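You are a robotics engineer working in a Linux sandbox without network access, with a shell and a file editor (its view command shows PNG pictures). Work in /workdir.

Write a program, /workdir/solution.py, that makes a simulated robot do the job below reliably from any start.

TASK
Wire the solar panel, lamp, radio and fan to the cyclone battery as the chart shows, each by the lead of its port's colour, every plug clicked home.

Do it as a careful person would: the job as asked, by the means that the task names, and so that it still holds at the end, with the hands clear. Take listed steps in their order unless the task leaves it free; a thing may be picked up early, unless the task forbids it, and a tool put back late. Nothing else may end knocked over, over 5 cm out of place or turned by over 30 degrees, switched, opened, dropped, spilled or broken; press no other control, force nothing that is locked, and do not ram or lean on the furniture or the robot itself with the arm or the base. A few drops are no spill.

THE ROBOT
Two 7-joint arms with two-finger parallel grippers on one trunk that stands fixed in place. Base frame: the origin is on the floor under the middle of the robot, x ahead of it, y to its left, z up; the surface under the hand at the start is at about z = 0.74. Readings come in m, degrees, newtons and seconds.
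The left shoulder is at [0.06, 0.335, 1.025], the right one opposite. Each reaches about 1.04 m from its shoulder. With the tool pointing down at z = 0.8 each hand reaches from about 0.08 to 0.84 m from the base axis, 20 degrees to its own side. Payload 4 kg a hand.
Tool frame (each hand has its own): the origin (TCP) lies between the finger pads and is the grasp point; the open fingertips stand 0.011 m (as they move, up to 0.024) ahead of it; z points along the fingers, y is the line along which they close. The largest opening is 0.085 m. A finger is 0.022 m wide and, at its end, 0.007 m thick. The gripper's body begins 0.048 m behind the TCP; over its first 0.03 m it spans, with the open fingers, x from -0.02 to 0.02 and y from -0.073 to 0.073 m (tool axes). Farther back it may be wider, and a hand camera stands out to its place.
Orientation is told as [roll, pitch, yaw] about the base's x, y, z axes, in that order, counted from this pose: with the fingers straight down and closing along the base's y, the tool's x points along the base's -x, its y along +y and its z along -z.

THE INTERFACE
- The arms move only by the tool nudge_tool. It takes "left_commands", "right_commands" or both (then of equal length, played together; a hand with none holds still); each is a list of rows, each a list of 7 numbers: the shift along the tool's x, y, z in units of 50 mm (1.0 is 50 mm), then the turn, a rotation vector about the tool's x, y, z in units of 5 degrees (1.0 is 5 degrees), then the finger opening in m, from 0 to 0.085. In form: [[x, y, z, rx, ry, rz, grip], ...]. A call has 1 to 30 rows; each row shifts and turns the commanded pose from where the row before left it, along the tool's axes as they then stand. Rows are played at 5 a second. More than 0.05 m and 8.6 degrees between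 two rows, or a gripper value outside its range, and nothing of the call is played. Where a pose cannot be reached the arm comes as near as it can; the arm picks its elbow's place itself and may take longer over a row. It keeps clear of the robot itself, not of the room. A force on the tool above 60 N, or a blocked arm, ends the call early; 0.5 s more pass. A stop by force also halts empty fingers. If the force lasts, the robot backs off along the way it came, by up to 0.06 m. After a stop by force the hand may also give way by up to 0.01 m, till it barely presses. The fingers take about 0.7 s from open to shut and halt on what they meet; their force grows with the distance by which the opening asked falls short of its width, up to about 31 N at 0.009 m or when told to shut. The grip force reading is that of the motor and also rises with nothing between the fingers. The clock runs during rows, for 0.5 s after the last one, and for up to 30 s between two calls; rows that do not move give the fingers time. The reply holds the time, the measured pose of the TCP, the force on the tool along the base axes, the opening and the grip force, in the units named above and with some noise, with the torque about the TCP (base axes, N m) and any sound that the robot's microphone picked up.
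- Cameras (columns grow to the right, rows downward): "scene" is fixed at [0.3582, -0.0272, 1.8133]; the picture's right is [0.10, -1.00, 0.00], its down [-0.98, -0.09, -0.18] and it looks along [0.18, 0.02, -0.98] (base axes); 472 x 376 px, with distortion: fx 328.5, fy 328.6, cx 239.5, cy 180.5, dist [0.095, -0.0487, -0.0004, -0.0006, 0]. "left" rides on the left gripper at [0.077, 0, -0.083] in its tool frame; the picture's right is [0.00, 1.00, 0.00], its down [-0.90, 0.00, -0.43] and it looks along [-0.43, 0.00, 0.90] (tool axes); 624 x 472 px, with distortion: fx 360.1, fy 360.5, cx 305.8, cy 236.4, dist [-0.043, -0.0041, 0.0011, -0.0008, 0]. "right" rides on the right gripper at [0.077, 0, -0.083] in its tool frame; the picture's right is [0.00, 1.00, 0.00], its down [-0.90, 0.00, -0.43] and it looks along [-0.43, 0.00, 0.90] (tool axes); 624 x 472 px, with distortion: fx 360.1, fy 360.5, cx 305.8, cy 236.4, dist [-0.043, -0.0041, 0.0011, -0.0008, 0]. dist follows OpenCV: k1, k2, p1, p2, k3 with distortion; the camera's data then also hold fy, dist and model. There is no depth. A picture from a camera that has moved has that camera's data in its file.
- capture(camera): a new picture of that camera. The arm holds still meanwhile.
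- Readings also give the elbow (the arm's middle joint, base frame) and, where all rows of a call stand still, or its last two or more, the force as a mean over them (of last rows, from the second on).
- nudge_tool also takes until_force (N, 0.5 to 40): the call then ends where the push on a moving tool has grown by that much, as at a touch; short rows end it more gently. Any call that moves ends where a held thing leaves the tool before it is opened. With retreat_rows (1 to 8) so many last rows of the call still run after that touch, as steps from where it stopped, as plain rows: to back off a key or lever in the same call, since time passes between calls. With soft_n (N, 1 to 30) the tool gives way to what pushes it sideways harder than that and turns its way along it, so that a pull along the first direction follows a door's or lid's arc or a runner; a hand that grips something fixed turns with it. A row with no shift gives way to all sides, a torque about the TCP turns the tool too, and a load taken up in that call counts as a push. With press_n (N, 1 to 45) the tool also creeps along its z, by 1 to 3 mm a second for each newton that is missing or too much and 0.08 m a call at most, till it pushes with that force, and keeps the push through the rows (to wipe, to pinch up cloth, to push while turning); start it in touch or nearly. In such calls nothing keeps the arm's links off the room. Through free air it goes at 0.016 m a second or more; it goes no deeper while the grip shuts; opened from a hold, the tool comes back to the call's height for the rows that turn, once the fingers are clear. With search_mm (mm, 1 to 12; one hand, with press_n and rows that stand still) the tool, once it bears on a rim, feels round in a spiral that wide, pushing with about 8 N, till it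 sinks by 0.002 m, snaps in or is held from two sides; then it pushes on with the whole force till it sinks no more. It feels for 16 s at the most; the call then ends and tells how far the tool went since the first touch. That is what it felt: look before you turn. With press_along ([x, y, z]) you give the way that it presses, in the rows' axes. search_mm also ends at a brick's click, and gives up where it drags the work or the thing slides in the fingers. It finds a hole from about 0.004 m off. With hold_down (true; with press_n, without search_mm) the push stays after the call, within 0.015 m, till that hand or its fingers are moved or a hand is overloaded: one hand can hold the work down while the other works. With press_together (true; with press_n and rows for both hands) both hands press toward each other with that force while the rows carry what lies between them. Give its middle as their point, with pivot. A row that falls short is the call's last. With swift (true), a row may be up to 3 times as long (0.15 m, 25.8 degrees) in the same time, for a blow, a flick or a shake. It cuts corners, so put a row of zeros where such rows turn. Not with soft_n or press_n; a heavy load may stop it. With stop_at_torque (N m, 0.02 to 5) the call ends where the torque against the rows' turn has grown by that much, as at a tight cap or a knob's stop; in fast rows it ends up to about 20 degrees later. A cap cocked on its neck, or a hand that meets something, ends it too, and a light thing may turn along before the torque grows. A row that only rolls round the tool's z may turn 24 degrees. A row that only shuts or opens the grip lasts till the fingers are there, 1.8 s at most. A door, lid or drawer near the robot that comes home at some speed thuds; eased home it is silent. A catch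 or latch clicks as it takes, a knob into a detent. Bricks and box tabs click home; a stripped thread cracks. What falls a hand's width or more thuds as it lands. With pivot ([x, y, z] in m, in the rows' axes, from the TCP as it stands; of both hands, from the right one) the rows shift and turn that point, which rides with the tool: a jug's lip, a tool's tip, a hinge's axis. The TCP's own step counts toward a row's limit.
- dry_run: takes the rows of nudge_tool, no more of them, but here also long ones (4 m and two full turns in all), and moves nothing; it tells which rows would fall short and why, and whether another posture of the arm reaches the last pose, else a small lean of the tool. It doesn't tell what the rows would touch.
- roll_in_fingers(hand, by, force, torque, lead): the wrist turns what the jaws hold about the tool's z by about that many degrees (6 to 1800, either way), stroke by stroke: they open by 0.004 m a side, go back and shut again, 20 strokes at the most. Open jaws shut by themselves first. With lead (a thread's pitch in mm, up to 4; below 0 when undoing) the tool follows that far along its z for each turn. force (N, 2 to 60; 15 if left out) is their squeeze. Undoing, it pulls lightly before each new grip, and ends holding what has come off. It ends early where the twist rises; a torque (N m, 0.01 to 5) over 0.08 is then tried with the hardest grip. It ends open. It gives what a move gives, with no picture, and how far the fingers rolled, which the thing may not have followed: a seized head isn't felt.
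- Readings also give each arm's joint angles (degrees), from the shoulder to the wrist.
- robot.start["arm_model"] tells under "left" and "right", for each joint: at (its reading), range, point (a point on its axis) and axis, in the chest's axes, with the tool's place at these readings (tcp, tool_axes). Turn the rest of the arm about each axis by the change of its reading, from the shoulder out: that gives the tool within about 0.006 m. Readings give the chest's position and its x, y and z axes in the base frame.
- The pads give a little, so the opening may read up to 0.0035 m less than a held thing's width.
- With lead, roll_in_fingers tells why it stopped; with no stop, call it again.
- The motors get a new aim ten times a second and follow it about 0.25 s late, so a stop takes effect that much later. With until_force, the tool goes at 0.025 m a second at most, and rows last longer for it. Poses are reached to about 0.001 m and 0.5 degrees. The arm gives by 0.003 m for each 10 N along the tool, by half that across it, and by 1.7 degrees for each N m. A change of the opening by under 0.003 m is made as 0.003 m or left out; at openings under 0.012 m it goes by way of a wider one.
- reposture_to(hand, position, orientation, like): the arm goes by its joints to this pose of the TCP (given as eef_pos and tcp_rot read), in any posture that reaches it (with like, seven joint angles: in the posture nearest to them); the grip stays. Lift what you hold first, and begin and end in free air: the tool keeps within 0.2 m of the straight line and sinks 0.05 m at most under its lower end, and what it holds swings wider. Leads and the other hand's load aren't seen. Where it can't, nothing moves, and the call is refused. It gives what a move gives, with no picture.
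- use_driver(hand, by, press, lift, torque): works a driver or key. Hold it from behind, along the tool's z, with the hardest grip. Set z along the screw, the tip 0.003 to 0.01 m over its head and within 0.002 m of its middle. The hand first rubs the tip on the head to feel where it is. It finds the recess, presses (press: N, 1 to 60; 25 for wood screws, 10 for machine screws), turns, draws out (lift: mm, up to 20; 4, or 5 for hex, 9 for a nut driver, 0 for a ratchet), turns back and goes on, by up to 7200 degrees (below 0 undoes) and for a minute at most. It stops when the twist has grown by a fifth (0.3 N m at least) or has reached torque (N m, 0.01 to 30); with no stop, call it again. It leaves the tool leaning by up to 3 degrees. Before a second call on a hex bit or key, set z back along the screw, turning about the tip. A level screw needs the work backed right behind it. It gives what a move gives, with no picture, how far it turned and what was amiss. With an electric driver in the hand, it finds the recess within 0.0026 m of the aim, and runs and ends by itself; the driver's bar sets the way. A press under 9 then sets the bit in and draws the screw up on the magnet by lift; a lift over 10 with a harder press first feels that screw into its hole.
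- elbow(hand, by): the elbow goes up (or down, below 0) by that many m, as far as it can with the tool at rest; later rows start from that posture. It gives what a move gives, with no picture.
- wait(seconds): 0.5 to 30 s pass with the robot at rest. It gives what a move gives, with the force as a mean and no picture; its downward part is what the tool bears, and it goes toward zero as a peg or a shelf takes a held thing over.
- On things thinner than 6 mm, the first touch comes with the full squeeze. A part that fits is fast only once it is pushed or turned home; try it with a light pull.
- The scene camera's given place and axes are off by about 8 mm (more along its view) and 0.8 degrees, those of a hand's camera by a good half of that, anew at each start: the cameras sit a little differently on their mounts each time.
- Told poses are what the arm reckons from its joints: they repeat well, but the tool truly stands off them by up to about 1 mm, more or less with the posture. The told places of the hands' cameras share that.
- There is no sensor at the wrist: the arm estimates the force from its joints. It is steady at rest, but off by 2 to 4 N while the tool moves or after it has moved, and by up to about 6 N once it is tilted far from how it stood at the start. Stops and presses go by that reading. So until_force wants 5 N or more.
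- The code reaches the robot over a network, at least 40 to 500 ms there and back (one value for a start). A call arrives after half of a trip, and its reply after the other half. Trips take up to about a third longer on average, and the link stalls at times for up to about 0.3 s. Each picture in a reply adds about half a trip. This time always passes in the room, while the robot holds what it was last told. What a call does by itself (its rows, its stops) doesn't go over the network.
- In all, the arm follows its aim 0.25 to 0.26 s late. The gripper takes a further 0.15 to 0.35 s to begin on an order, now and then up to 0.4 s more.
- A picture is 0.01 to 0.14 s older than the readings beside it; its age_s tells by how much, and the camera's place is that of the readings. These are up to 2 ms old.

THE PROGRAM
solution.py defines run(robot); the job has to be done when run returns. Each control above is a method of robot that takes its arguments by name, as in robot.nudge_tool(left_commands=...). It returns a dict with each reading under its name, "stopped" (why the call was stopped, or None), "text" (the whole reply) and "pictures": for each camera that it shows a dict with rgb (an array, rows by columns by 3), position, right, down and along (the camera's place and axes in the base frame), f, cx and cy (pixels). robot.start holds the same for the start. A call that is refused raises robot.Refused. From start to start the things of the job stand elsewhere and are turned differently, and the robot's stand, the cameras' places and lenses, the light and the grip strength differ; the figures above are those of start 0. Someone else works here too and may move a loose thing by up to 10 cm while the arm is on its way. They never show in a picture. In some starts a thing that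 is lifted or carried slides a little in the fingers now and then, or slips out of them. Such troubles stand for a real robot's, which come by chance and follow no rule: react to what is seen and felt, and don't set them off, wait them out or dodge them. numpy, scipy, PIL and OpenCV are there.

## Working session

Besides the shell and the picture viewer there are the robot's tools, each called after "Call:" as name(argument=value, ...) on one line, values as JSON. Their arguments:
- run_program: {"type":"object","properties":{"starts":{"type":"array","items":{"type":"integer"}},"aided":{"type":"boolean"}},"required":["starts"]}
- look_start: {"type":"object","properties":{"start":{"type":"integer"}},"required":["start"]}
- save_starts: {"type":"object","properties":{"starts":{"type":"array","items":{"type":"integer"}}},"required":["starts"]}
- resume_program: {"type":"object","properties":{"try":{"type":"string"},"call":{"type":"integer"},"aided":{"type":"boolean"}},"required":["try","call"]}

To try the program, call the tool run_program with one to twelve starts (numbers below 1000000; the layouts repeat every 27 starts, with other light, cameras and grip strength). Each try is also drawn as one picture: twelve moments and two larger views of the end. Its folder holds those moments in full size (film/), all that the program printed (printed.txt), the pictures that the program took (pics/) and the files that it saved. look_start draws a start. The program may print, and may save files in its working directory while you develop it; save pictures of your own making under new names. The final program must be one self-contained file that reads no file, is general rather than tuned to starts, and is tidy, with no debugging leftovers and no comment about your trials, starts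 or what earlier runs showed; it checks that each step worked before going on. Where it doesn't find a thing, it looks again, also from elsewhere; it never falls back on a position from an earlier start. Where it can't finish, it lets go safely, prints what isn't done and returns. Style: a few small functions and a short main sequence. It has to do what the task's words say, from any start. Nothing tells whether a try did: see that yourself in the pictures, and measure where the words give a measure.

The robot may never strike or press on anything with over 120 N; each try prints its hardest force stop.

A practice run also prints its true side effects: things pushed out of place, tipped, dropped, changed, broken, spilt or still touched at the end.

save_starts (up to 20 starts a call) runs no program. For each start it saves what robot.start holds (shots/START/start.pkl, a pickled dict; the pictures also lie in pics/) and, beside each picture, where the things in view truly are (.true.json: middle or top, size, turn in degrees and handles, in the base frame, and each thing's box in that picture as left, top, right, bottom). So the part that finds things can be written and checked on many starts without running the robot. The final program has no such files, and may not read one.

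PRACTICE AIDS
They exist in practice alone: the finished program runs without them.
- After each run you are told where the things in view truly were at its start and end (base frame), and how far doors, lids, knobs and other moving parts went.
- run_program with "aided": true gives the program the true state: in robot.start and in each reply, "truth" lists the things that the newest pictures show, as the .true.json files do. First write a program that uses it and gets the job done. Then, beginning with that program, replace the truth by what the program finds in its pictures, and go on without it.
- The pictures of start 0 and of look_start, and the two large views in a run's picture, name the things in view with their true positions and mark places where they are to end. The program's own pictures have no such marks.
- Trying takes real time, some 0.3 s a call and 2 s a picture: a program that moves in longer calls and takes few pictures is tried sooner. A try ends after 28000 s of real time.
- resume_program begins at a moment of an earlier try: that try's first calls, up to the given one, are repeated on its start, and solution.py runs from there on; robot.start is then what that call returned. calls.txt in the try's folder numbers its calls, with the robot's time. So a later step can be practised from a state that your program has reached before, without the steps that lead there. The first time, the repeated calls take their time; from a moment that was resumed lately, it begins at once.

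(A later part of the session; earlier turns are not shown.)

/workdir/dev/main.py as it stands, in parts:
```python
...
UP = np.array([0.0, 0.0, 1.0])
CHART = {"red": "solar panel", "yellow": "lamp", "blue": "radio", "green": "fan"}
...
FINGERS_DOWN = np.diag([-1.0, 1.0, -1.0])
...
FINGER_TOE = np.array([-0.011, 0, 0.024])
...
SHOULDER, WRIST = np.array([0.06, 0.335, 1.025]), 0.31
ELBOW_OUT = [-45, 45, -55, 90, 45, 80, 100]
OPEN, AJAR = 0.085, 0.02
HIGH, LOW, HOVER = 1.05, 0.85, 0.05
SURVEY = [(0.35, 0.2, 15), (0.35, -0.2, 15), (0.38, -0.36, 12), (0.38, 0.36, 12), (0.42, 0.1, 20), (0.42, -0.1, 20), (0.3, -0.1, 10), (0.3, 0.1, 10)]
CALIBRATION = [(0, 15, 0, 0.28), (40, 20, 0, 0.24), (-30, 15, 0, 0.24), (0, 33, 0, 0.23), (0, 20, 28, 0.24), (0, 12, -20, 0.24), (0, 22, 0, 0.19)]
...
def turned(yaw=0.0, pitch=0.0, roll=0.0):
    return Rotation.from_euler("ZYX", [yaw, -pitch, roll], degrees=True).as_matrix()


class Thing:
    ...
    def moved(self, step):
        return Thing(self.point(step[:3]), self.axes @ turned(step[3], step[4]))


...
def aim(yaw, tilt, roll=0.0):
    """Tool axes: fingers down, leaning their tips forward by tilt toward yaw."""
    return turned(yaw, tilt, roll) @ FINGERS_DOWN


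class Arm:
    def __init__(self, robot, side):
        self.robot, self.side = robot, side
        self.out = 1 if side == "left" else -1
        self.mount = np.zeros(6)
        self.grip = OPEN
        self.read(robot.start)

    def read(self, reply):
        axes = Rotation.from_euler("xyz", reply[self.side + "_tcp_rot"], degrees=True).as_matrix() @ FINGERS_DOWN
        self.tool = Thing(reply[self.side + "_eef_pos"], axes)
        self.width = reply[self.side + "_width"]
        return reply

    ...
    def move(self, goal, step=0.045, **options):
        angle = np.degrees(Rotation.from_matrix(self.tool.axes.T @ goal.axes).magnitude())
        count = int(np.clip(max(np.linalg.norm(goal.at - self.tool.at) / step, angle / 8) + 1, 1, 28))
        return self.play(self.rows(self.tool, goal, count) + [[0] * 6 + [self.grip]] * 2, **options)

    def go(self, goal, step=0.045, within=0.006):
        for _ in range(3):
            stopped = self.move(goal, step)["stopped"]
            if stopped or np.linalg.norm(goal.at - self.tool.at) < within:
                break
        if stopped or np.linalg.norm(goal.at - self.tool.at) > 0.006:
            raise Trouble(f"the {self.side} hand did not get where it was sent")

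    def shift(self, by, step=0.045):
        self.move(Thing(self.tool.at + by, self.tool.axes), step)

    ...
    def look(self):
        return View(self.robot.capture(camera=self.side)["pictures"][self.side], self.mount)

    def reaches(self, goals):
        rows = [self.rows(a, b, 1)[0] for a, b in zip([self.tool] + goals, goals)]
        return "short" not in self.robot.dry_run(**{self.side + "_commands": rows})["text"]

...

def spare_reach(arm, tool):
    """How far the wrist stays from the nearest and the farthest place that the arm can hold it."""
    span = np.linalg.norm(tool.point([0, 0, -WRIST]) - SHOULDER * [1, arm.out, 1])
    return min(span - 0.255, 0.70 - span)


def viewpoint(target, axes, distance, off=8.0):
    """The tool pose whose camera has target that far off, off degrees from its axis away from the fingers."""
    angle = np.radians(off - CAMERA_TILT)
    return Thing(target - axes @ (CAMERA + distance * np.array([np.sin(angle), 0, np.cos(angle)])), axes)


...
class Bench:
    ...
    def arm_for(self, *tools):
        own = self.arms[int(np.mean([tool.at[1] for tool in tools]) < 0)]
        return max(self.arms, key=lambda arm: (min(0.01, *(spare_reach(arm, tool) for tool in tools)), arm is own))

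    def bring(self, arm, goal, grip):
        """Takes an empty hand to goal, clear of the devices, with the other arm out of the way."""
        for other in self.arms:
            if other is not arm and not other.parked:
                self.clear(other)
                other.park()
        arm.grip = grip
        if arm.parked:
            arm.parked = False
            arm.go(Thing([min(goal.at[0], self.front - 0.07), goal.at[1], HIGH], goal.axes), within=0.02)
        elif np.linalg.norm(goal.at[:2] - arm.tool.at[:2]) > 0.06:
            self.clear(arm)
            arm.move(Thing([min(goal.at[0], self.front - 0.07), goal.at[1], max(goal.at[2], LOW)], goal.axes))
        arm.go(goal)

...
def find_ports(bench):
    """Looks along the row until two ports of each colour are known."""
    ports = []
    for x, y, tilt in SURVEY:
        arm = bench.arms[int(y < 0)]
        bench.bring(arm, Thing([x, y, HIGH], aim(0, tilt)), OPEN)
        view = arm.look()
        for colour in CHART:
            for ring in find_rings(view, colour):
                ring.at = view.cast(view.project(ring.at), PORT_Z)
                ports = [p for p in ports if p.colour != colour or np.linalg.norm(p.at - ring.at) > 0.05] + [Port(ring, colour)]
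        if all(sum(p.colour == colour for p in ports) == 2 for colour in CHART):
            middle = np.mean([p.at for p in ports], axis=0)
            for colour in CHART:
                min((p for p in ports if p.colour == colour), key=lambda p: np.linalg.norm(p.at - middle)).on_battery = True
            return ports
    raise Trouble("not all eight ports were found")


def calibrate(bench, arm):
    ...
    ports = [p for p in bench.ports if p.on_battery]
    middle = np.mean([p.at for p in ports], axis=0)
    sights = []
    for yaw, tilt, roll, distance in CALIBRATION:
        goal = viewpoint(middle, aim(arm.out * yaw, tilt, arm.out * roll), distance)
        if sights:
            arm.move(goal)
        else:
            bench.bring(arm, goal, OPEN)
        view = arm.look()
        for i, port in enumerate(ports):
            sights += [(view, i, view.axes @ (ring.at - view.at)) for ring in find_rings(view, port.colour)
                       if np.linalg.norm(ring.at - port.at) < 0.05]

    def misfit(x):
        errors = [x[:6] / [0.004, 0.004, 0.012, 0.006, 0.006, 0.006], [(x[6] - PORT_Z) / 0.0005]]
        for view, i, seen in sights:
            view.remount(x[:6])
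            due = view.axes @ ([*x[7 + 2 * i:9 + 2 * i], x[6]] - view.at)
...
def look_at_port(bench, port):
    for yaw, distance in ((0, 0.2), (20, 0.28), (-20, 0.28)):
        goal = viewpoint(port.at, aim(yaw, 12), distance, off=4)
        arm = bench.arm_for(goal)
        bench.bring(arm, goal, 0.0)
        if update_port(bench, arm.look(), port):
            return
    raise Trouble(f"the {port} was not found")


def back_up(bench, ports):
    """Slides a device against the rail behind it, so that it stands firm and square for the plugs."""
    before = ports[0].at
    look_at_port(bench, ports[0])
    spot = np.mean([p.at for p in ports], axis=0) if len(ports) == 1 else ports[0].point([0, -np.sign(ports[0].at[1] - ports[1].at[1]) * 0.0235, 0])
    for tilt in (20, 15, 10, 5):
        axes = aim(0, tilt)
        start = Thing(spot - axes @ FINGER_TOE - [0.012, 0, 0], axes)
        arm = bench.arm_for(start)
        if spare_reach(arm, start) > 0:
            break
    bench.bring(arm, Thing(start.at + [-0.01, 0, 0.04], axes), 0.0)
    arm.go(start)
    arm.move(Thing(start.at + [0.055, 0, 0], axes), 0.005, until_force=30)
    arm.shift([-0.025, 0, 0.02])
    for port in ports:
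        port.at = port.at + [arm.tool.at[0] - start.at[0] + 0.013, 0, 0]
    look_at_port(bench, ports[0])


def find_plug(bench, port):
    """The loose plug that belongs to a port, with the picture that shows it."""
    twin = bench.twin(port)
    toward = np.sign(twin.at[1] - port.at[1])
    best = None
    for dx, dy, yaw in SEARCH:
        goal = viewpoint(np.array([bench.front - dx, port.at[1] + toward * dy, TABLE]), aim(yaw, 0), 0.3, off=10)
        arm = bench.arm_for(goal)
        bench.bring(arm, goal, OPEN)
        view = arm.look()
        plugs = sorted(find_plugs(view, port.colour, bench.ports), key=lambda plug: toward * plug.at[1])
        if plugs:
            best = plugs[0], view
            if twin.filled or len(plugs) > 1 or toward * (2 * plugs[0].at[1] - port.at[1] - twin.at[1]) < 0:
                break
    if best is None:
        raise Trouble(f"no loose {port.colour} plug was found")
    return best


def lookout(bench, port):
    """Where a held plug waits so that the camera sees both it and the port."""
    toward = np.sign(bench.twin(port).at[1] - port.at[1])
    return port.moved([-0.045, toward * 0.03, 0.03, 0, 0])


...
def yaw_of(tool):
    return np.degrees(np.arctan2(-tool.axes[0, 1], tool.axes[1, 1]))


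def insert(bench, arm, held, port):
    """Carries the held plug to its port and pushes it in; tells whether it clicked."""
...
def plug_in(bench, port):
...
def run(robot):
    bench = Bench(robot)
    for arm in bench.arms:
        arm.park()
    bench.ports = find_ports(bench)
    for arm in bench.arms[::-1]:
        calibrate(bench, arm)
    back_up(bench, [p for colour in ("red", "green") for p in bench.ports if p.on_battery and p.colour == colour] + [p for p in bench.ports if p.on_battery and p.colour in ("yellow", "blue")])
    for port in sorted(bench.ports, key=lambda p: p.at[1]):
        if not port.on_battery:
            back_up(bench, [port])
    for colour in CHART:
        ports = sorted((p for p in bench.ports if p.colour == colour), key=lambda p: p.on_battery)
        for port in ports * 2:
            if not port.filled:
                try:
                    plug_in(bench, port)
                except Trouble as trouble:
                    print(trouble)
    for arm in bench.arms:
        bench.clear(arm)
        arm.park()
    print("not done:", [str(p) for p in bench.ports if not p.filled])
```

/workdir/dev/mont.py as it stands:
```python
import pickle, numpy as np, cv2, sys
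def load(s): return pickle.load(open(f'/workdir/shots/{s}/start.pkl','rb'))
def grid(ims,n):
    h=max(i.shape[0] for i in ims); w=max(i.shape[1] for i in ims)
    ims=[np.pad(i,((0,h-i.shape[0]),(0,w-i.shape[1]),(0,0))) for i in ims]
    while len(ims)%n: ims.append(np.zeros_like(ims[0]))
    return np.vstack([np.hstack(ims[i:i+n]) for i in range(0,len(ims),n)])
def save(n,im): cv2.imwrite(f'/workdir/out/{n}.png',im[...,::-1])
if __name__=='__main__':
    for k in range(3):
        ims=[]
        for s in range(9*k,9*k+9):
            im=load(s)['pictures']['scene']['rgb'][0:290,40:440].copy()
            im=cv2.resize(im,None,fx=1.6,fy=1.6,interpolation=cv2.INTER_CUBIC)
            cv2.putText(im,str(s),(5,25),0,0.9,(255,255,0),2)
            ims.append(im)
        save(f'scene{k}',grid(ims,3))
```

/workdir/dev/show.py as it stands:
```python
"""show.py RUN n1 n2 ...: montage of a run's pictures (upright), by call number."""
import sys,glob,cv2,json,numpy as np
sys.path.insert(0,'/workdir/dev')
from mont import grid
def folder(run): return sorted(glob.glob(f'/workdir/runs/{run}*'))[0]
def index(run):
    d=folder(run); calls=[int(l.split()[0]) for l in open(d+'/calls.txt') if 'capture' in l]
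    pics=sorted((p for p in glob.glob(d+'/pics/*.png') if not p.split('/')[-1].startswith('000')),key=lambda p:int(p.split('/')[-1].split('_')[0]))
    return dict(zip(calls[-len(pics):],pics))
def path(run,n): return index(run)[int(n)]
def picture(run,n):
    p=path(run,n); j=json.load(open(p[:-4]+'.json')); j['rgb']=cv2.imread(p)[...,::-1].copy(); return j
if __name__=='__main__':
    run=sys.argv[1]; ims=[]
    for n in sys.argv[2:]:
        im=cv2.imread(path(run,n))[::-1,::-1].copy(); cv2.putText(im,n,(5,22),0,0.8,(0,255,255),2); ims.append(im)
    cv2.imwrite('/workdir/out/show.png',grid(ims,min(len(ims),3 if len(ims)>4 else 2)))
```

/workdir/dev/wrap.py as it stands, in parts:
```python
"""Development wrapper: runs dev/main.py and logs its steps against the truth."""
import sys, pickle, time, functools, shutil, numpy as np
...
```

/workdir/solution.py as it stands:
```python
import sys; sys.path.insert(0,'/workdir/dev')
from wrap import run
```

```bash
cd /workdir; python - <<'E'
s=open('dev/main.py').read()
def rep(a,b,n=1):
    global s
    assert s.count(a)>=1,a
    s=s.replace(a,b)
def between(a,b,new):
    global s
    i=s.index(a); j=s.index(b,i); s=s[:i]+new+s[j:]
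rep("ELBOW_OUT = [-45, 45, -55, 90, 45, 80, 100]","ELBOW_OUT = [-10, 45, -60, 90, 45, 80, 100]")
rep("HIGH, LOW, HOVER = 1.05, 0.85, 0.05","HIGH, LOW, HOVER = 1.07, 0.85, 0.05")
rep("SURVEY = [(0.35, 0.2, 15), (0.35, -0.2, 15),","SURVEY = [(0.35, 0.2, 15), (0.35, -0.2, 15),")
rep("""        self.grip = OPEN
        self.read(robot.start)""","""        self.grip = OPEN
        self.parked = False
        self.read(robot.start)""")
between("    def reaches(self","def spare_reach",'''    def swing(self, goal):
        """Goes by the joints, high over the table, to a posture with the elbow outward."""
        if self.tool.at[2] < HIGH - 0.01:
            self.shift((HIGH - self.tool.at[2]) * UP)
        angles = Rotation.from_matrix(goal.axes @ FINGERS_DOWN).as_euler("xyz", degrees=True)
        self.read(self.robot.reposture_to(hand=self.side, position=list(goal.at), orientation=list(angles), like=ELBOW_OUT))

    def park(self):
        self.swing(Thing([0.38, self.out * 0.55, HIGH], aim(self.out * 50, 0)))
        self.parked = True


''')
rep("def viewpoint(target, axes, distance, off=8.0):","def viewpoint(target, axes, distance, off=1.0):")
rep("""            arm.go(Thing([min(goal.at[0], self.front - 0.07), goal.at[1], HIGH], goal.axes), within=0.02)""",
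"""            arm.swing(Thing([min(goal.at[0], self.front - 0.07), goal.at[1], HIGH], goal.axes))""")
rep("            bench.bring(arm, goal, OPEN)\n        view = arm.look()\n        for i, port","            bench.bring(arm, goal, 0.0)\n        view = arm.look()\n        for i, port")
rep("""((0, 0.2), (20, 0.28), (-20, 0.28)):
        goal = viewpoint(port.at, aim(yaw, 12), distance, off=4)""","""((0, 0.22), (20, 0.3), (-20, 0.3)):
        goal = viewpoint(port.at, aim(yaw, 15), distance)""")
between("def back_up","def find_plug(",'''def back_up(bench, port):
    """Slides a device against the rail behind it, so that it stands firm for the plug."""
    look_at_port(bench, port)
    for tilt in (20, 15, 10, 5):
        axes = aim(0, tilt)
        start = Thing(port.at - axes @ FINGER_TOE - [0.012, 0, 0], axes)
        arm = bench.arm_for(start)
        if spare_reach(arm, start) > 0:
            break
    bench.bring(arm, Thing(start.at + [-0.01, 0, 0.04], axes), 0.0)
    arm.go(start)
    arm.move(Thing(start.at + [0.07, 0, 0], axes), 0.005, until_force=30)
    port.at = port.at + [max(arm.tool.at[0] - start.at[0] - 0.012, 0), 0, 0]
    arm.shift([-0.03, 0, 0.02])
    look_at_port(bench, port)


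''')
rep("port.moved([-0.045, toward * 0.03, 0.03, 0, 0])","port.moved([-0.04, toward * 0.05, 0.045, 0, 0])")
rep("""    for arm in bench.arms:
        arm.park()
    bench.ports""","""    for arm in bench.arms:
        arm.park()
    bench.ports""")
between("    back_up(bench, [p for colour","    for arm in bench.arms:\n        bench.clear",'''    for colour in CHART:
        ports = sorted((p for p in bench.ports if p.colour == colour), key=lambda p: p.on_battery)
        for port in ports * 2:
            if not port.filled:
                try:
                    if not port.on_battery:
                        back_up(bench, port)
                    plug_in(bench, port)
                except Trouble as trouble:
                    print(trouble)
''')
open('dev/main.py','w').write(s)
E
cat > dev/summ.py <<'E'
"""summ.py RUN...: one line per step of interest."""
import sys,glob,re
for run in sys.argv[1:]:
  for d in sorted(glob.glob(f'/workdir/runs/{run}*')):
    print('==',d.split('/')[-1]); cur=''
    for l in open(d+'/log.txt'):
        n=l.split()[0]; b=l[9:].strip()
        if b.startswith('>plug_in'): cur=f"{n} {b.split('<')[1].split()[0]}"
        elif b.startswith('<choose_grasp'): cur+=' '+b.split('(')[1].split(')')[0] if '(' in b else ''
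        elif b.startswith('<insert') and 'TROUBLE' not in b: cur+=' click' if 'True' in b else f' NOCLICK@{n}'
        elif b.startswith('<gap'): cur+=' gap '+b.split()[1]
        elif b.startswith('<plug_in'): print('  ',cur,b[9:] if 'TROUBLE' in b else '')
        elif b.startswith('<calibrate'): print('  ',n,b[1:])
        elif 'TROUBLE' in b and b.startswith(('<back_up','<find_ports')): print('  ',n,b)
        elif 'REFUSED' in b: print('  ',n,b[:200])
        elif '!!' in b and 'snap' not in b and 'until_force' not in b: print('     !',n,b.split('!!')[1][:130])
E
```

```text
(no output)
```

Call:
run_program(starts=[1,4], aided=true)

```text
start 1: the program ran to its end; ended at 469 s after 296 calls; force stops 0; side effects: none; picture: runs/012_start1/film.png
truly, at the start (base frame, m): red lead middle [0.367, 0.181, 0.743]; red plug middle [0.494, 0.036, 0.746], turned -87.0 degrees; red plug middle [0.464, 0.346, 0.746], turned -87.0 degrees; yellow lead middle [0.374, 0.166, 0.743]; yellow plug middle [0.424, 0.086, 0.746], turned -113.0 degrees; yellow plug middle [0.457, 0.192, 0.746], turned -114.0 degrees; blue lead middle [0.376, -0.126, 0.743]; blue plug middle [0.464, -0.081, 0.746], turned -100.0 degrees; blue plug middle [0.431, -0.202, 0.746], turned -100.0 degrees; green lead middle [0.329, -0.221, 0.742]; green plug middle [0.393, -0.036, 0.746], turned -72.0 degrees; green plug middle [0.48, -0.346, 0.746], turned -72.0 degrees; storm radio middle [0.574, -0.195, 0.808], turned -84.0 degrees; battery fan middle [0.587, -0.348, 0.838], turned -94.0 degrees; storm lamp middle [0.572, 0.174, 0.827], turned -81.0 degrees; cyclone battery middle [0.605, 0.0, 0.835], turned -90.0 degrees
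truly, at the end (base frame, m): red lead middle [0.421, 0.17, 0.749]; red plug middle [0.54, 0.024, 0.781], turned -90.0 degrees; red plug middle [0.528, 0.337, 0.747], turned -79.0 degrees; yellow lead middle [0.464, 0.114, 0.771]; yellow plug middle [0.541, 0.071, 0.782], turned -90.0 degrees; yellow plug middle [0.533, 0.166, 0.781], turned -80.0 degrees; blue lead middle [0.467, -0.13, 0.775]; blue plug middle [0.54, -0.07, 0.782], turned -90.0 degrees; blue plug middle [0.541, -0.191, 0.782], turned -90.0 degrees; green lead middle [0.429, -0.184, 0.754]; green plug middle [0.54, -0.023, 0.782], turned -90.0 degrees; green plug middle [0.536, -0.351, 0.781], turned -91.0 degrees; battery fan middle [0.606, -0.351, 0.838], turned -90.0 degrees; solar panel middle [0.606, 0.337, 0.862], turned -90.0 degrees
the red plug is no longer where it was seen
the yellow port of the lamp was not found
the green port of the fan was not found
not done: ['green port of the fan', 'red port of the solar panel', 'yellow port of the lamp']

start 4: the program ran to its end; ended at 526 s after 290 calls; force stops 0; side effects: none; picture: runs/012_start4/film.png
truly, at the start (base frame, m): red lead middle [0.253, 0.108, 0.743]; red plug middle [0.374, -0.042, 0.746], turned -89.0 degrees; red plug middle [0.355, 0.27, 0.746], turned -89.0 degrees; yellow lead middle [0.283, 0.09, 0.743]; yellow plug middle [0.369, 0.052, 0.746], turned -80.0 degrees; yellow plug middle [0.338, 0.158, 0.746], turned -80.0 degrees; blue lead middle [0.277, -0.194, 0.743]; blue plug middle [0.353, -0.13, 0.746], turned -87.0 degrees; blue plug middle [0.348, -0.255, 0.746], turned -87.0 degrees; green lead middle [0.267, -0.274, 0.743]; green plug middle [0.345, -0.093, 0.746],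 turned -76.0 degrees; green plug middle [0.409, -0.408, 0.746], turned -76.0 degrees; storm lamp middle [0.505, 0.13, 0.827], turned -90.0 degrees; cyclone battery middle [0.48, -0.042, 0.835], turned -89.0 degrees; solar panel middle [0.475, 0.277, 0.862], turned -81.0 degrees; storm radio middle [0.488, -0.236, 0.808], turned -89.0 degrees
truly, at the end (base frame, m): red lead middle [0.302, 0.118, 0.755]; red plug middle [0.415, -0.019, 0.782], turned -89.0 degrees; red plug middle [0.42, 0.274, 0.781], turned -81.0 degrees; yellow lead middle [0.353, 0.083, 0.772]; yellow plug middle [0.414, 0.028, 0.782], turned -89.0 degrees; yellow plug middle [0.436, 0.13, 0.78], turned -90.0 degrees; blue lead middle [0.355, -0.177, 0.772]; blue plug middle [0.416, -0.113, 0.781], turned -90.0 degrees; blue plug middle [0.44, -0.235, 0.781], turned -90.0 degrees; green lead middle [0.29, -0.231, 0.748]; green plug middle [0.373, -0.063, 0.747], turned -82.0 degrees; green plug middle [0.436, -0.374, 0.78], turned -91.0 degrees; battery fan middle [0.506, -0.375, 0.838], turned -90.0 degrees; solar panel middle [0.489, 0.282, 0.862], turned -83.0 degrees; storm radio middle [0.506, -0.236, 0.808], turned -90.0 degrees
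the yellow port of the lamp was not found
the green port of the battery is not where it was seen
the green port of the fan was not found
the green port of the battery is not where it was seen
not done: ['yellow port of the lamp', 'green port of the fan', 'green port of the battery']
```

```bash
cd /workdir; python dev/summ.py 012
```

```text
== 012_start1
   46 calibrate mount [ 2.7 -3.  -0. ] [0.01, -0.07, 0.08] z 782.1 n 27 p90 0.84
   64 calibrate mount [-0.1 -1.  12.7] [-0.04, -0.54, 0.19] z 781.6 n 28 p90 1.01
   74 redD left 20 NOCLICK@89 gap 0.0081 
   92 redB left 20 click gap 0.0018 
   120 redD left 20 TROUBLE the red plug is no longer where it was seen
   139 yellowD left 20 NOCLICK@156 gap 0.0043 
   159 yellowB left 20 click gap 0.0006 
   186 <back_up TROUBLE the yellow port of the lamp was not found
   197 blueD right 20 click gap 0.0017 
   215 blueB right 20 click gap 0.0006 
   246 greenD right 20 NOCLICK@262 gap 0.0041 
   265 greenB right 20 click gap 0.0009 
   293 <back_up TROUBLE the green port of the fan was not found
== 012_start4
   24 calibrate mount [-3.6 -1.6 13.6] [0.49, 0.1, -0.25] z 782.0 n 27 p90 1.07
   42 calibrate mount [ 1.  -1.5  6.6] [0.15, 0.21, -0.32] z 782.5 n 27 p90 0.91
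   60 redD right 20 NOCLICK@78 gap -0.0035 
   81 redB right 20 click gap 0.0016 
   116 yellowD right 20 NOCLICK@134 gap 0.0071 
   137 yellowB left 20 click gap 0.0015 
   168 <back_up TROUBLE the yellow port of the lamp was not found
   180 blueD left 20 click gap 0.0025 
   201 blueB right 20 click gap 0.0025 
   231 greenD right 15 NOCLICK@247 gap 0.0065 
   250 greenB right 20 TROUBLE the green port of the battery is not where it was seen
   273 <back_up TROUBLE the green port of the fan was not found
   273 greenB right 20 TROUBLE the green port of the battery is not where it was seen
```

```bash
cd /workdir; p(){ awk -v a=$2 -v b=$3 '$1>=a && $1<=b' runs/$1/log.txt | grep -v '^ *[0-9]* *[0-9]* *[<>]\(let_go\|insert\|update_port  \)' | sed 's/ q \[[^]]*\]//; s/  */ /g' | cut -c1-190; }; p 012_start1 87 92; echo; p 012_start1 154 159; echo;  p 012_start1 260 265; echo; p 012_start4 76 81; echo; p 012_start4 132 137; echo; p 012_start4 245 250; python dev/show.py 012_start1 88 92 155 159 261 265
```

```text
 87 156 .nudge l [517. 338.6 803.4] [-0.3, -20.5, 0.6] F [-0.1, 1.8, 1.4] w 0.0127 
 88 156 .pic 088_left
 89 159 .nudge l [528.3 337.6 799.4] [-0.2, -18.0, 0.0] F [-27.9, 0.8, 7.7] w 0.0127 {'until_force': 32} 
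 90 162 .nudge l [528.3 337.6 799.5] [-0.3, -18.0, 0.1] F [0.0, 0.7, 0.4] w 0.0256 
 91 164 .nudge l [529.4 338.5 851.1] [-0.3, -20.2, 0.1] F [1.0, 0.7, 0.9] w 0.0256 
 91 164 >gap left <redD [555.6 336.9 782.1] 0.4>
 92 164 .pic 092_left
 92 164 ~fit <[547.6 336.4 781.9] 1.0> pitch 0.5 score 0.79 moved [-8.1 -0.4 -0.2] | err [-2.7 -0.8 3. ] yaw 0 tilt 95
 92 164 <gap 0.0081 <redD [555.6 336.9 782.1] 0.4>
 92 164 <plug_in None <redD [555.6 336.9 782.1] 0.4>
 92 164 >plug_in <redB [559.6 15.9 782. ] -1.0>
 92 164 >find_plug <redB [559.6 15.9 782. ] -1.0>

154 255 .nudge l [513.1 160.6 802.9] [0.1, -19.9, 11.3] F [-0.2, 1.9, 0.7] w 0.0127 
155 255 .pic 155_left
156 258 .nudge l [527.4 164.6 802.1] [0.8, -18.1, 10.9] F [-25.2, 0.1, 7.3] w 0.0127 {'until_force': 32} 
157 261 .nudge l [527.2 164.9 802.4] [0.8, -18.0, 10.9] F [0.5, 1.1, -0.5] w 0.0248 
158 262 .nudge l [526.3 162.9 851.1] [0.1, -19.8, 11.6] F [-0.1, 1.4, 1.0] w 0.0248 
158 262 >gap left <yellowD [549.5 167.4 782.1] 11.4>
159 262 .pic 159_left
159 262 ~fit <[545.1 167.3 782. ] 11.0> pitch 0.6 score 0.79 moved [-4.3 0.8 -0.1] | err [-2.9 -1. 1.6] yaw -0 tilt 93
159 262 <gap 0.0043 <yellowD [549.5 167.4 782.1] 11.4>
159 262 <plug_in None <yellowD [549.5 167.4 782.1] 11.4>
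159 262 >plug_in <yellowB [559.6 64.8 782. ] -0.3>
159 262 >find_plug <yellowB [559.6 64.8 782. ] -0.3>

260 415 .nudge r [ 515.7 -346.2 803.9] [-0.1, -19.0, -2.5] F [0.4, -0.5, 0.2] w 0.0127 
261 415 .pic 261_right
262 418 .nudge r [ 529.6 -349.7 800.3] [-0.3, -17.3, -2.6] F [-26.4, -1.7, 7.0] w 0.0127 {'until_force': 32} 
263 421 .nudge r [ 529.6 -349.7 800.7] [-0.3, -17.3, -2.5] F [-0.3, -0.3, -0.4] w 0.0256 
264 422 .nudge r [ 528.7 -347.2 850.3] [0.2, -19.3, -2.7] F [0.4, -1.1, -0.7] w 0.0256 
264 422 >gap right <greenD [ 553.3 -347.3 782. ] -2.4>
265 422 .pic 265_right
265 422 ~fit <[ 549. -349.5 782.1] 1.0> pitch 0.8 score 0.59 moved [-4.1 -2.4 0. ] | err [-2.2 0.9 3. ] yaw 3 tilt 94
265 422 <gap 0.0041 <greenD [ 553.3 -347.3 782. ] -2.4>
265 422 <plug_in None <greenD [ 553.3 -347.3 782. ] -2.4>
265 422 >plug_in <greenB [559.4 -32.7 782. ] -1.4>
265 422 >find_plug <greenB [559.4 -32.7 782. ] -1.4>

 76 151 .nudge r [390.4 265.5 803.1] [-0.1, -20.7, 8.8] F [0.9, -2.0, 1.4] w 0.0127 
 77 151 .pic 077_right
 78 154 .nudge r [410.7 271.9 802.3] [-0.1, -19.8, 9.6] F [-9.5, -4.2, 0.1] w 0.0127 {'until_force': 32} 
 79 157 .nudge r [410.7 272. 802.3] [-0.1, -19.8, 9.6] F [-0.2, -2.1, -0.1] w 0.0252 
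 80 158 .nudge r [401.7 268.3 850.7] [-0.2, -20.2, 9.1] F [1.6, -0.9, 1.6] w 0.0252 
 80 158 >gap right <redD [428.6 270.7 782.1] 8.3>
 81 158 .pic 081_right
 81 158 ~fit <[431.7 274.1 782.5] 8.3> pitch 0.3 score 0.78 moved [3.5 2.9 0.4] | err [-3.4 -1. 2.1] yaw -2 tilt 93
 81 158 <gap -0.0035 <redD [428.6 270.7 782.1] 8.3>
 81 158 <plug_in None <redD [428.6 270.7 782.1] 8.3>
 81 158 >plug_in <redB [421.5 -9.3 782. ] 1.5>
 81 158 >find_plug <redB [421.5 -9.3 782. ] 1.5>

132 257 .nudge r [417.1 130.7 802.9] [0.7, -20.4, 0.0] F [0.5, -2.3, 0.2] w 0.0127 
133 257 .pic 133_right
134 260 .nudge r [428.4 130.1 800.8] [-0.4, -17.9, 0.9] F [-27.5, -11.4, 7.5] w 0.0127 {'until_force': 32} 
135 262 .nudge r [428.9 130.1 800.7] [-0.3, -17.8, 0.8] F [-0.3, -1.9, 1.9] w 0.0256 
136 264 .nudge r [431. 130.2 849.9] [0.1, -19.8, 0.6] F [-0.2, -2.6, 0.5] w 0.0256 
136 264 >gap right <yellowD [454.9 130.1 782. ] -0.1>
137 264 .pic 137_right
137 264 ~fit <[447.8 129.3 782. ] 0.2> pitch 1.3 score 0.82 moved [-7.1 -0.8 -0.1] | err [-3.4 -0.7 3. ] yaw 0 tilt 95
137 264 <gap 0.0071 <yellowD [454.9 130.1 782. ] -0.1>
137 264 <plug_in None <yellowD [454.9 130.1 782. ] -0.1>
137 264 >plug_in <yellowB [420.3 39. 782. ] 2.1>
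137 264 >find_plug <yellowB [420.3 39. 782. ] 2.1>

245 450 .nudge r [ 419.3 -375.4 802.9] [-0.1, -13.4, -1.2] F [0.7, -1.7, 1.2] w 0.0127 
246 450 .pic 246_right
247 454 .nudge r [ 431.7 -373.6 801.1] [0.2, -11.2, -1.4] F [-28.4, -3.2, 9.5] w 0.0127 {'until_force': 32} 
248 457 .nudge r [ 431.8 -373.6 801.3] [0.2, -10.9, -1.4] F [0.5, -1.4, 0.7] w 0.0256 
249 458 .nudge r [ 437.7 -374.8 852.4] [-0.2, -13.5, -0.9] F [-1.0, -1.1, 0.7] w 0.0256 
249 458 >gap right <greenD [ 454.6 -375.7 782.1] -0.5>
250 458 .pic 250_right
250 458 ~fit <[ 448.1 -374.8 782.5] -1.1> pitch 0.5 score 0.87 moved [-6.5 0.8 0.4] | err [-3.1 -0.6 3.3] yaw -0 tilt 94
250 458 <gap 0.0065 <greenD [ 454.6 -375.7 782.1] -0.5>
250 458 <plug_in None <greenD [ 454.6 -375.7 782.1] -0.5>
250 458 >plug_in <greenB [422.4 -58. 782. ] 1.9>
250 458 >find_plug <greenB [422.4 -58. 782. ] 1.9>
```

View /workdir/out/show.png

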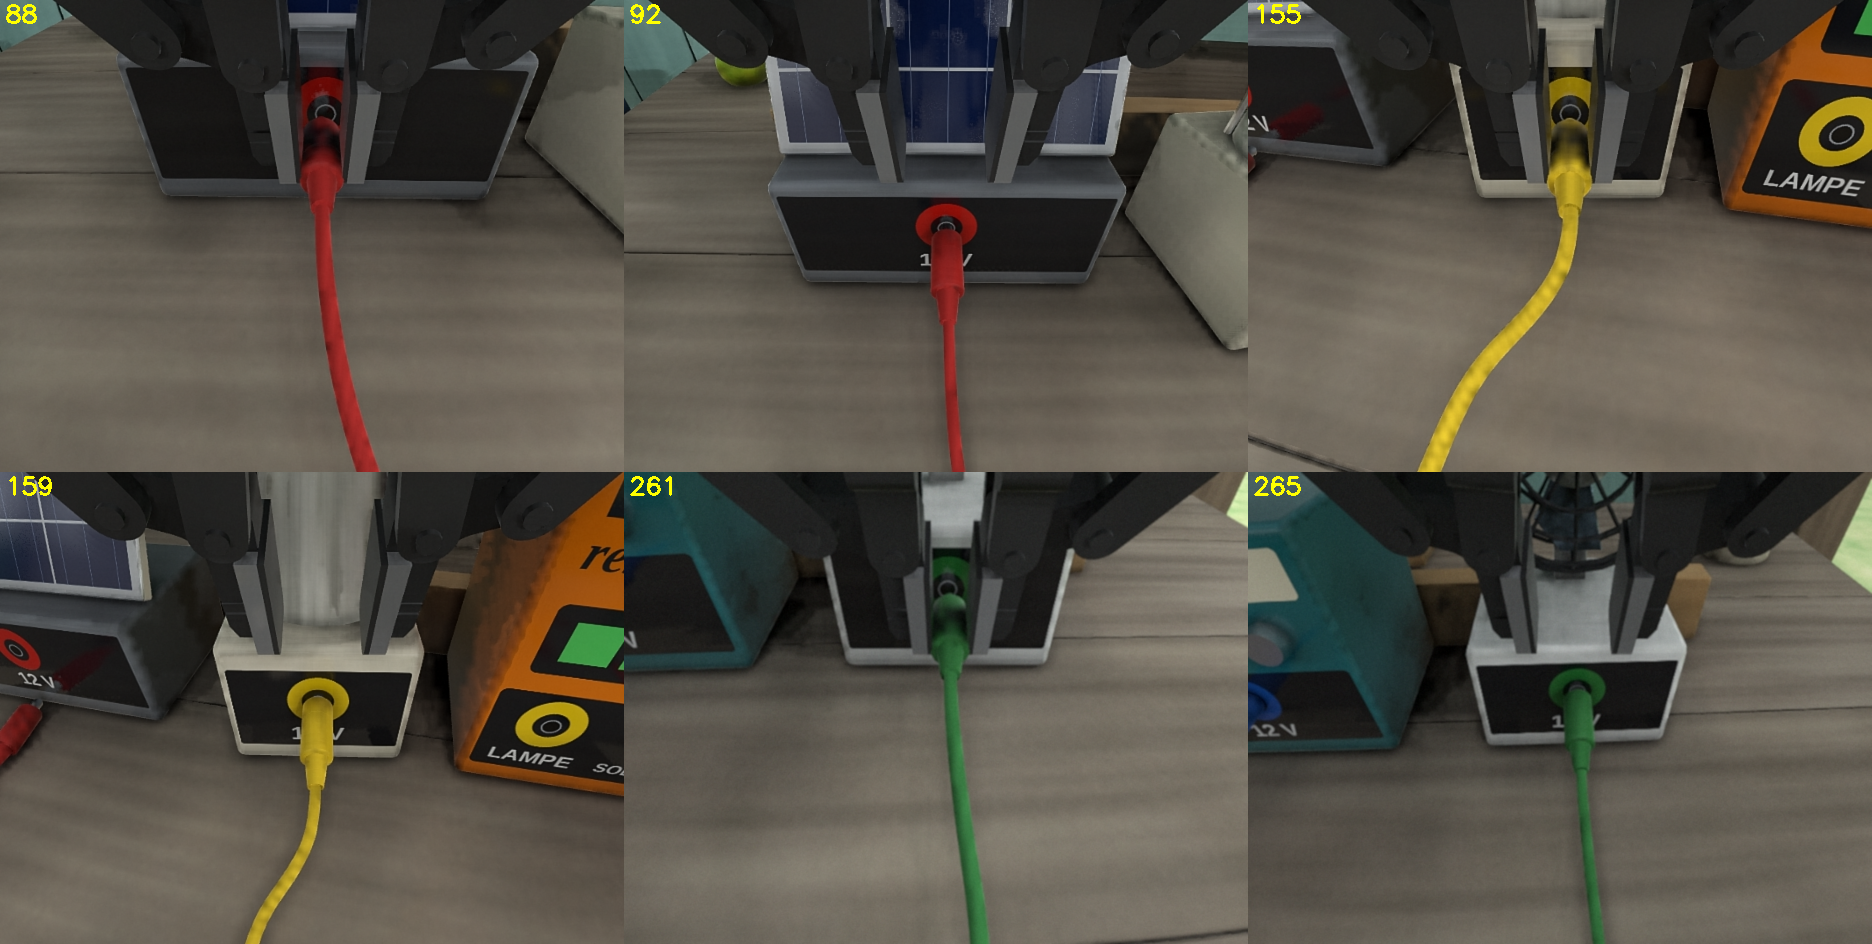

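```bash
cd /workdir; for r in 012_start1 012_start4; do grep -B2 "'until_force': 32" runs/$r/log.txt | grep nudge | sed 's/  */ /g; s/w 0.0127//; s/{.*}//' | cut -c1-170; done; grep -A3 "'until_force': 30" runs/012_start*/log.txt | grep "until_force" | sed 's/  */ /g' | cut -c16-170
```

```text
 87 156 .nudge l [517. 338.6 803.4] [-0.3, -20.5, 0.6] F [-0.1, 1.8, 1.4]  q [-9, 33, -10, 124, 59, 6, 123] 
 89 159 .nudge l [528.3 337.6 799.4] [-0.2, -18.0, 0.0] F [-27.9, 0.8, 7.7]  q [-17, 36, -21, 119, 55, 14, 129]  
105 183 .nudge l [515.9 24.4 803.3] [-0.3, -20.2, -0.5] F [0.9, 2.3, 1.0]  q [27, 43, -21, 102, 56, 33, 93] 
107 187 .nudge l [532.3 24.3 802.7] [-0.1, -19.0, -0.7] F [-25.5, 5.1, 6.5]  q [24, 45, -24, 98, 53, 36, 98]  !! heard: snap
154 255 .nudge l [513.1 160.6 802.9] [0.1, -19.9, 11.3] F [-0.2, 1.9, 0.7]  q [20, 36, -12, 115, 57, 24, 88] 
156 258 .nudge l [527.4 164.6 802.1] [0.8, -18.1, 10.9] F [-25.2, 0.1, 7.3]  q [15, 38, -17, 111, 53, 28, 96]  
172 283 .nudge l [518.2 70.1 803.8] [-0.2, -17.1, 0.0] F [1.2, 2.0, 0.9] w 0.0125 q [20, 41, -23, 104, 51, 32, 102] 
174 287 .nudge l [534.1 70.7 804.5] [0.7, -15.5, -0.5] F [-24.9, 4.7, 10.4] w 0.0125 q [18, 44, -25, 100, 48, 36, 107]  !! heard: snap
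210 341 .nudge r [ 517. -192.2 803.7] [0.1, -17.2, -0.8] F [0.3, -0.8, 0.9]  q [-1, 39, -30, 116, 64, 28, 100] 
212 344 .nudge r [ 533.8 -191. 803.6] [-0.2, -15.7, -0.3] F [-24.3, -2.9, 8.8]  q [-3, 41, -34, 111, 60, 32, 107]  !! heard: snap
231 372 .nudge r [516.4 -69.2 803.9] [0.3, -17.9, -0.3] F [-0.5, -1.0, 0.5] w 0.0125 q [17, 42, -27, 105, 58, 34, 95] 
233 375 .nudge r [532.8 -69.1 803.8] [-0.9, -16.1, 0.2] F [-23.6, -7.0, 7.4] w 0.0125 q [15, 45, -30, 100, 54, 39, 102]  !! heard: snap
260 415 .nudge r [ 515.7 -346.2 803.9] [-0.1, -19.0, -2.5] F [0.4, -0.5, 0.2]  q [-15, 34, -18, 122, 60, 12, 122] 
262 418 .nudge r [ 529.6 -349.7 800.3] [-0.3, -17.3, -2.6] F [-26.4, -1.7, 7.0]  q [-19, 37, -24, 118, 56, 17, 127]  
279 444 .nudge r [516.3 -21.6 802.9] [0.2, -20.6, -0.7] F [-0.1, -3.4, 0.1]  q [31, 42, -16, 102, 52, 32, 94] 
281 448 .nudge r [531.3 -22.5 803.1] [-0.7, -19.1, 0.1] F [-25.6, -7.5, 7.3]  q [28, 44, -19, 97, 49, 35, 100]  !! heard: snap
 76 151 .nudge r [390.4 265.5 803.1] [-0.1, -20.7, 8.8] F [0.9, -2.0, 1.4]  q [52, 64, -41, 64, 63, 65, 88] 
 78 154 .nudge r [410.7 271.9 802.3] [-0.1, -19.8, 9.6] F [-9.5, -4.2, 0.1]  q [51, 65, -41, 59, 62, 66, 93]  
 99 198 .nudge r [390.3 -21.1 803.5] [0.2, -19.1, 1.2] F [-0.4, -1.8, 1.0]  q [21, 45, -48, 117, 77, 48, 61] 
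101 202 .nudge r [406.1 -20.1 803.2] [0.3, -17.5, 1.7] F [-22.3, -6.1, 5.1]  q [18, 46, -48, 114, 74, 48, 68]  !! heard: snap
132 257 .nudge r [417.1 130.7 802.9] [0.7, -20.4, 0.0] F [0.5, -2.3, 0.2]  q [36, 55, -45, 89, 69, 59, 71] 
134 260 .nudge r [428.4 130.1 800.8] [-0.4, -17.9, 0.9] F [-27.5, -11.4, 7.5]  q [34, 57, -47, 85, 67, 61, 77]  
153 294 .nudge l [392.6 26. 802.8] [-0.2, -19.0, 0.7] F [-0.6, -1.1, -1.9] w 0.0125 q [29, 40, -34, 117, 70, 39, 65] 
155 298 .nudge l [408.5 26.9 803.4] [0.5, -17.6, 0.0] F [-24.9, 5.7, 4.6]  q [26, 41, -35, 114, 66, 40, 72]  !! heard: snap
196 368 .nudge l [ 420.4 -235.8 803.2] [0.0, -16.7, -1.0] F [-2.5, -1.2, -1.2]  q [47, 64, -43, 62, 59, 68, 87] 
198 372 .nudge l [ 436.7 -236. 802.6] [0.8, -15.6, -1.4] F [-19.5, 7.8, 4.0]  q [46, 66, -43, 57, 58, 70, 92]  !! heard: snap
216 405 .nudge r [ 390.3 -112.7 805.3] [0.1, -20.2, 0.7] F [0.9, -2.5, 1.7]  q [19, 34, -33, 130, 84, 32, 57] 
218 409 .nudge r [ 406.1 -113.2 804.2] [-0.1, -18.5, 0.8] F [-23.5, -5.0, 8.0] w 0.0125 q [16, 35, -34, 127, 78, 32, 67]  !! heard: snap
245 450 .nudge r [ 419.3 -375.4 802.9] [-0.1, -13.4, -1.2] F [0.7, -1.7, 1.2]  q [1, 27, 12, 135, 127, -9, 60] 
247 454 .nudge r [ 431.7 -373.6 801.1] [0.2, -11.2, -1.4] F [-28.4, -3.2, 9.5]  q [8, 29, 21, 130, 132, -16, 54]  
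/log.txt: 71 133 .nudge l [537.8 337.6 798.1] [-0.3, -18.0, -0.2] F [-0.7, 1.8, 1.2] w 0.0 q [-15, 36, -19, 118, 49, 14, 135] {'until_force': 30} STOP
/log.txt:117 202 .nudge l [537.5 336.6 803.4] [0.1, -19.5, -0.2] F [-4.2, 0.9, 5.0] w 0.0 q [-14, 35, -17, 119, 53, 12, 130] {'until_force': 30} STOP
/log.txt:136 229 .nudge l [531.9 164. 799.2] [0.0, -19.2, -0.1] F [-3.6, 3.0, 1.8] w 0.0 q [9, 39, -21, 113, 62, 24, 100] {'until_force': 30} STOP
/log.txt:194 319 .nudge r [ 538.2 -194.2 797.1] [0.2, -18.0, 0.7] F [0.1, -1.0, 0.9] w 0.0 q [-10, 46, -44, 113, 75, 36, 96] {'until_force': 30} STOP
/log.txt:243 391 .nudge r [ 536.2 -344.2 798.6] [-0.2, -19.2, 0.4] F [-3.6, -0.1, 1.5] w 0.0 q [-18, 37, -22, 119, 62, 14, 123] {'until_force': 30} STOP
/log.txt: 53 102 .nudge r [408.8 269.5 801.2] [-0.3, -19.5, 0.1] F [0.7, -1.6, 0.8] w 0.0 q [54, 66, -39, 54, 59, 70, 86] {'until_force': 30} STOP
/log.txt:113 224 .nudge l [437.7 128.8 799.4] [0.3, -19.3, -0.6] F [-5.0, -0.9, -1.1] w 0.0 q [10, 38, -36, 125, 82, 33, 69] {'until_force': 30} STOP
/log.txt:177 334 .nudge r [ 437.6 -236.4 798.4] [-0.6, -18.1, 0.8] F [-1.5, -3.3, 2.1] w 0.0 q [28, 29, 12, 134, 38, 0, 125] {'until_force': 30} STOP
/log.txt:228 426 .nudge r [ 437.1 -375. 800. ] [-0.3, -19.5, -0.2] F [0.2, -2.0, 0.0] w 0.0 q [1, 28, 13, 138, 62, -10, 126] {'until_force': 30} STOP
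```

```bash
cd /workdir; cat > dev/e1.py <<'E'
import sys; sys.path.insert(0,'/workdir/dev')
from main import *
import json
np.set_printoptions(suppress=True,linewidth=200,precision=1)
C=json.load(open('/workdir/dev/e1.json'))
def run(robot):
    arm=Arm(robot,C['side']); arm.grip=0.0
    line=arm.tool; axis=turned(yaw_of(line))[:,0]
    def show(r):
        pl=[t for t in r.get('truth',[]) if t['name'].endswith('plug')]
        pl=min(pl,key=lambda t:np.linalg.norm(np.array(t['centre'])-arm.tool.at)) if pl else {}
        print(arm.tool.at*1e3,r[arm.side+'_tcp_rot'],r[arm.side+'_wrist_force'],r[arm.side+'_moment'],r.get('heard'),pl.get('centre'),pl.get('tilt'),pl.get('yaw'))
    show(arm.move(Thing(line.at+axis*.009,line.axes),.003))
    for i in range(12):
        d=(arm.tool.at-line.at)@axis
        goal=Thing(line.at+axis*(d+.003),line.axes) if C['fix'] else Thing(arm.tool.at+axis*.003,arm.tool.axes)
        r=arm.move(goal,.002); show(r)
        if r.get('heard') or -np.array(r[arm.side+'_wrist_force'])@axis>44: break
E
echo '{"side":"left","fix":1}' > dev/e1.json; echo "import sys; sys.path.insert(0,'/workdir/dev')
from e1 import run" > solution.py
```

```text
(no output)
```

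Call:
resume_program(try="012_start1", call=87, aided=true)

```text
start 1: the program ran to its end; ended at 168 s after 8 calls; force stops 0; side effects: cb red lead b is still touched; picture: runs/013_start1/film.png
truly, at the start (base frame, m): red lead middle [0.367, 0.181, 0.743]; red plug middle [0.494, 0.036, 0.746], turned -87.0 degrees; red plug middle [0.464, 0.346, 0.746], turned -87.0 degrees; yellow lead middle [0.374, 0.166, 0.743]; yellow plug middle [0.424, 0.086, 0.746], turned -113.0 degrees; yellow plug middle [0.457, 0.192, 0.746], turned -114.0 degrees; blue lead middle [0.376, -0.126, 0.743]; blue plug middle [0.464, -0.081, 0.746], turned -100.0 degrees; blue plug middle [0.431, -0.202, 0.746], turned -100.0 degrees; green lead middle [0.329, -0.221, 0.742]; green plug middle [0.393, -0.036, 0.746], turned -72.0 degrees; green plug middle [0.48, -0.346, 0.746], turned -72.0 degrees; storm radio middle [0.574, -0.195, 0.808], turned -84.0 degrees; battery fan middle [0.587, -0.348, 0.838], turned -94.0 degrees; storm lamp middle [0.572, 0.174, 0.827], turned -81.0 degrees; cyclone battery middle [0.605, 0.0, 0.835], turned -90.0 degrees
truly, at the end (base frame, m): red lead middle [0.401, 0.188, 0.751]; red plug middle [0.494, 0.036, 0.746], turned -90.0 degrees; red plug middle [0.54, 0.338, 0.782], turned -92.0 degrees; yellow lead middle [0.384, 0.177, 0.743]; yellow plug middle [0.426, 0.087, 0.747], turned -123.0 degrees; yellow plug middle [0.464, 0.193, 0.747], turned -126.0 degrees; blue lead middle [0.376, -0.126, 0.743]; blue plug middle [0.464, -0.081, 0.746], turned -100.0 degrees; blue plug middle [0.431, -0.202, 0.746], turned -100.0 degrees; green lead middle [0.329, -0.221, 0.742]; green plug middle [0.393,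 -0.036, 0.746], turned -72.0 degrees; green plug middle [0.48, -0.346, 0.746], turned -72.0 degrees; solar panel middle [0.606, 0.337, 0.862], turned -90.0 degrees; storm lamp middle [0.572, 0.174, 0.827], turned -81.0 degrees; cyclone battery middle [0.605, 0.0, 0.835], turned -90.0 degrees; lime middle [0.83, 0.55, 0.763], turned -90.0 degrees
[523.8 337.4 803.8] [-0.5, -20.2, 0.4] [-4.4, -1.2, 3.2] [-0.31, 0.15, -0.16] None [0.533, 0.337, 0.782] 90 -90.0
[525.3 337.6 801.7] [-0.4, -20.2, 0.5] [-6.4, -2.0, 3.2] [-0.5, 0.21, -0.16] None [0.534, 0.337, 0.78] 94 -90.0
[525.7 337.7 801.5] [-0.3, -20.0, 0.5] [-9.1, -4.3, -0.1] [-0.27, 0.45, -0.03] None [0.534, 0.338, 0.78] 94 -90.0
[526.6 337.8 801.3] [-0.3, -20.2, 0.4] [-11.6, -4.8, -2.4] [-0.4, 0.33, -0.09] None [0.535, 0.338, 0.78] 95 -90.0
[526.9 338.  801.5] [-0.5, -19.9, 0.3] [-15.4, -5.9, -1.3] [-0.41, 0.42, -0.17] None [0.535, 0.338, 0.78] 94 -91.0
[527.3 338.2 801.8] [-0.5, -20.2, 0.6] [-18.8, -7.3, -2.1] [-0.43, 0.49, -0.3] None [0.536, 0.338, 0.78] 94 -91.0
[527.7 338.4 802.6] [-0.3, -20.4, 0.7] [-23.0, -8.1, -3.1] [-0.29, 0.28, -0.29] None [0.536, 0.338, 0.781] 93 -91.0
[532.4 338.5 804.5] [-0.4, -20.7, 0.9] [-19.9, -7.8, -1.4] [-0.4, 0.53, -0.21] snap [0.54, 0.338, 0.782] 90 -92.0
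```

```bash
cd /workdir; p(){ awk -v a=$2 -v b=$3 '$1>=a && $1<=b' runs/$1/log.txt | grep -v '^ *[0-9]* *[0-9]* *[<>]\(let_go\|insert\|update_port  \|look_at\)' | sed 's/  */ /g' | cut -c1-190; }; p 012_start4 43 58; python - <<'E'
import pickle
for e in pickle.load(open('/workdir/runs/012_start4/events.pkl','rb')):
    if e[0]=='call' and e[1] in(53,113): print(e[3]['text'][:300].split('\n')[0], e[3]['stopped'])
E
python dev/show.py 012_start4 45 56 77 263 272
```

```text
 43 78 .nudge l [350.3 -34.1 864.1] [0.1, -21.9, -0.1] F [0.0, -0.7, -1.5] w 0.0 q [41, 34, -34, 110, 57, 48, 69] 
 44 81 .nudge l [349.8 269.5 890.6] [-0.5, -15.0, 0.1] F [-2.3, -0.5, -2.0] w 0.0 q [-32, 9, -51, 138, 28, 24, 137] 
 45 82 .nudge l [380.3 269.9 891.6] [0.1, -15.0, -0.1] F [-0.8, -0.6, -3.1] w 0.0 q [-28, 13, -48, 134, 33, 27, 133] 
 46 82 .pic 046_left
 46 82 <update_port True <redD [426.9 268.2 782. ] 8.5>
 47 84 .nudge l [350.6 270.1 891.7] [0.1, -15.0, -0.1] F [-0.4, 0.2, -3.0] w 0.0 q [-31, 9, -51, 138, 29, 25, 136] 
 48 87 .nudge l [ 349.8 268.8 1070.1] [0.0, -15.1, -0.1] F [-1.6, -0.5, -3.5] w 0.0 q [-23, -14, -29, 114, -6, 63, 176] 
 49 90 .repos l [ 379.5 550.2 1069.7] [-0.2, 0.1, 50.0] F [-0.1, -1.7, -0.4] w 0.0 q [-63, 14, -36, 89, 8, 80, 156] 
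 50 96 .repos r [ 350.5 268.7 1069.8] [0.1, -20.0, 0.0] F [-0.6, -1.5, 1.1] w 0.0 q [64, 53, -41, 29, 53, 100, 101] 
 51 98 .nudge r [386.6 267. 840.5] [-0.1, -20.0, 0.0] F [0.5, -2.5, 0.7] w 0.0 q [54, 62, -41, 56, 58, 73, 84] 
 52 100 .nudge r [395.9 268.3 801.4] [-0.1, -20.0, 0.0] F [-0.2, -2.1, 0.1] w 0.0 q [54, 66, -39, 57, 60, 70, 83] 
 53 102 .nudge r [408.8 269.5 801.2] [-0.3, -19.5, 0.1] F [0.7, -1.6, 0.8] w 0.0 q [54, 66, -39, 54, 59, 70, 86] {'until_force': 30} STOP
 54 103 .nudge r [378. 268.1 821.6] [0.2, -20.1, -0.1] F [0.1, -1.8, 0.9] w 0.0 q [55, 63, -39, 59, 58, 71, 82] 
 55 104 .nudge r [350.9 268.2 850.2] [0.2, -20.1, -0.1] F [0.1, -1.5, 0.3] w 0.0 q [57, 60, -40, 60, 57, 73, 81] 
 56 106 .nudge r [ 350.4 268.7 1070.2] [0.2, -20.1, -0.1] F [1.2, -1.7, 1.4] w 0.0 q [64, 53, -41, 29, 53, 100, 101] 
 57 113 .repos r [ 379.6 -549.7 1069.6] [-0.1, -0.2, -49.8] F [0.6, -1.5, 0.8] w 0.0 q [-63, 14, -37, 89, 9, 80, 156] 
 58 118 .repos l [ 350.8 267.9 1070. ] [0.0, -15.0, -0.2] F [0.5, -0.4, -3.9] w 0.0 q [-69, 34, -125, 113, 41, 81, 117] 
time_s: 101.5 stopped in row 7 (right hand): the force on the tool changed by as much as was asked; the commanded pose now lies on the row's line, as far along as the tool got
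time_s: 224.1 stopped in row 8 (left hand): the force on the tool changed by as much as was asked; the commanded pose now lies on the row's line, as far along as the tool gotTraceback (most recent call last):
  File "/workdir/dev/show.py", line 16, in <module>
    im=cv2.imread(path(run,n))[::-1,::-1].copy(); cv2.putText(im,n,(5,22),0,0.8,(0,255,255),2); ims.append(im)
                  ~~~~^^^^^^^
  File "/workdir/dev/show.py", line 10, in path
    def path(run,n): return index(run)[int(n)]
                            ~~~~~~~~~~^^^^^^^^
KeyError: 45
```

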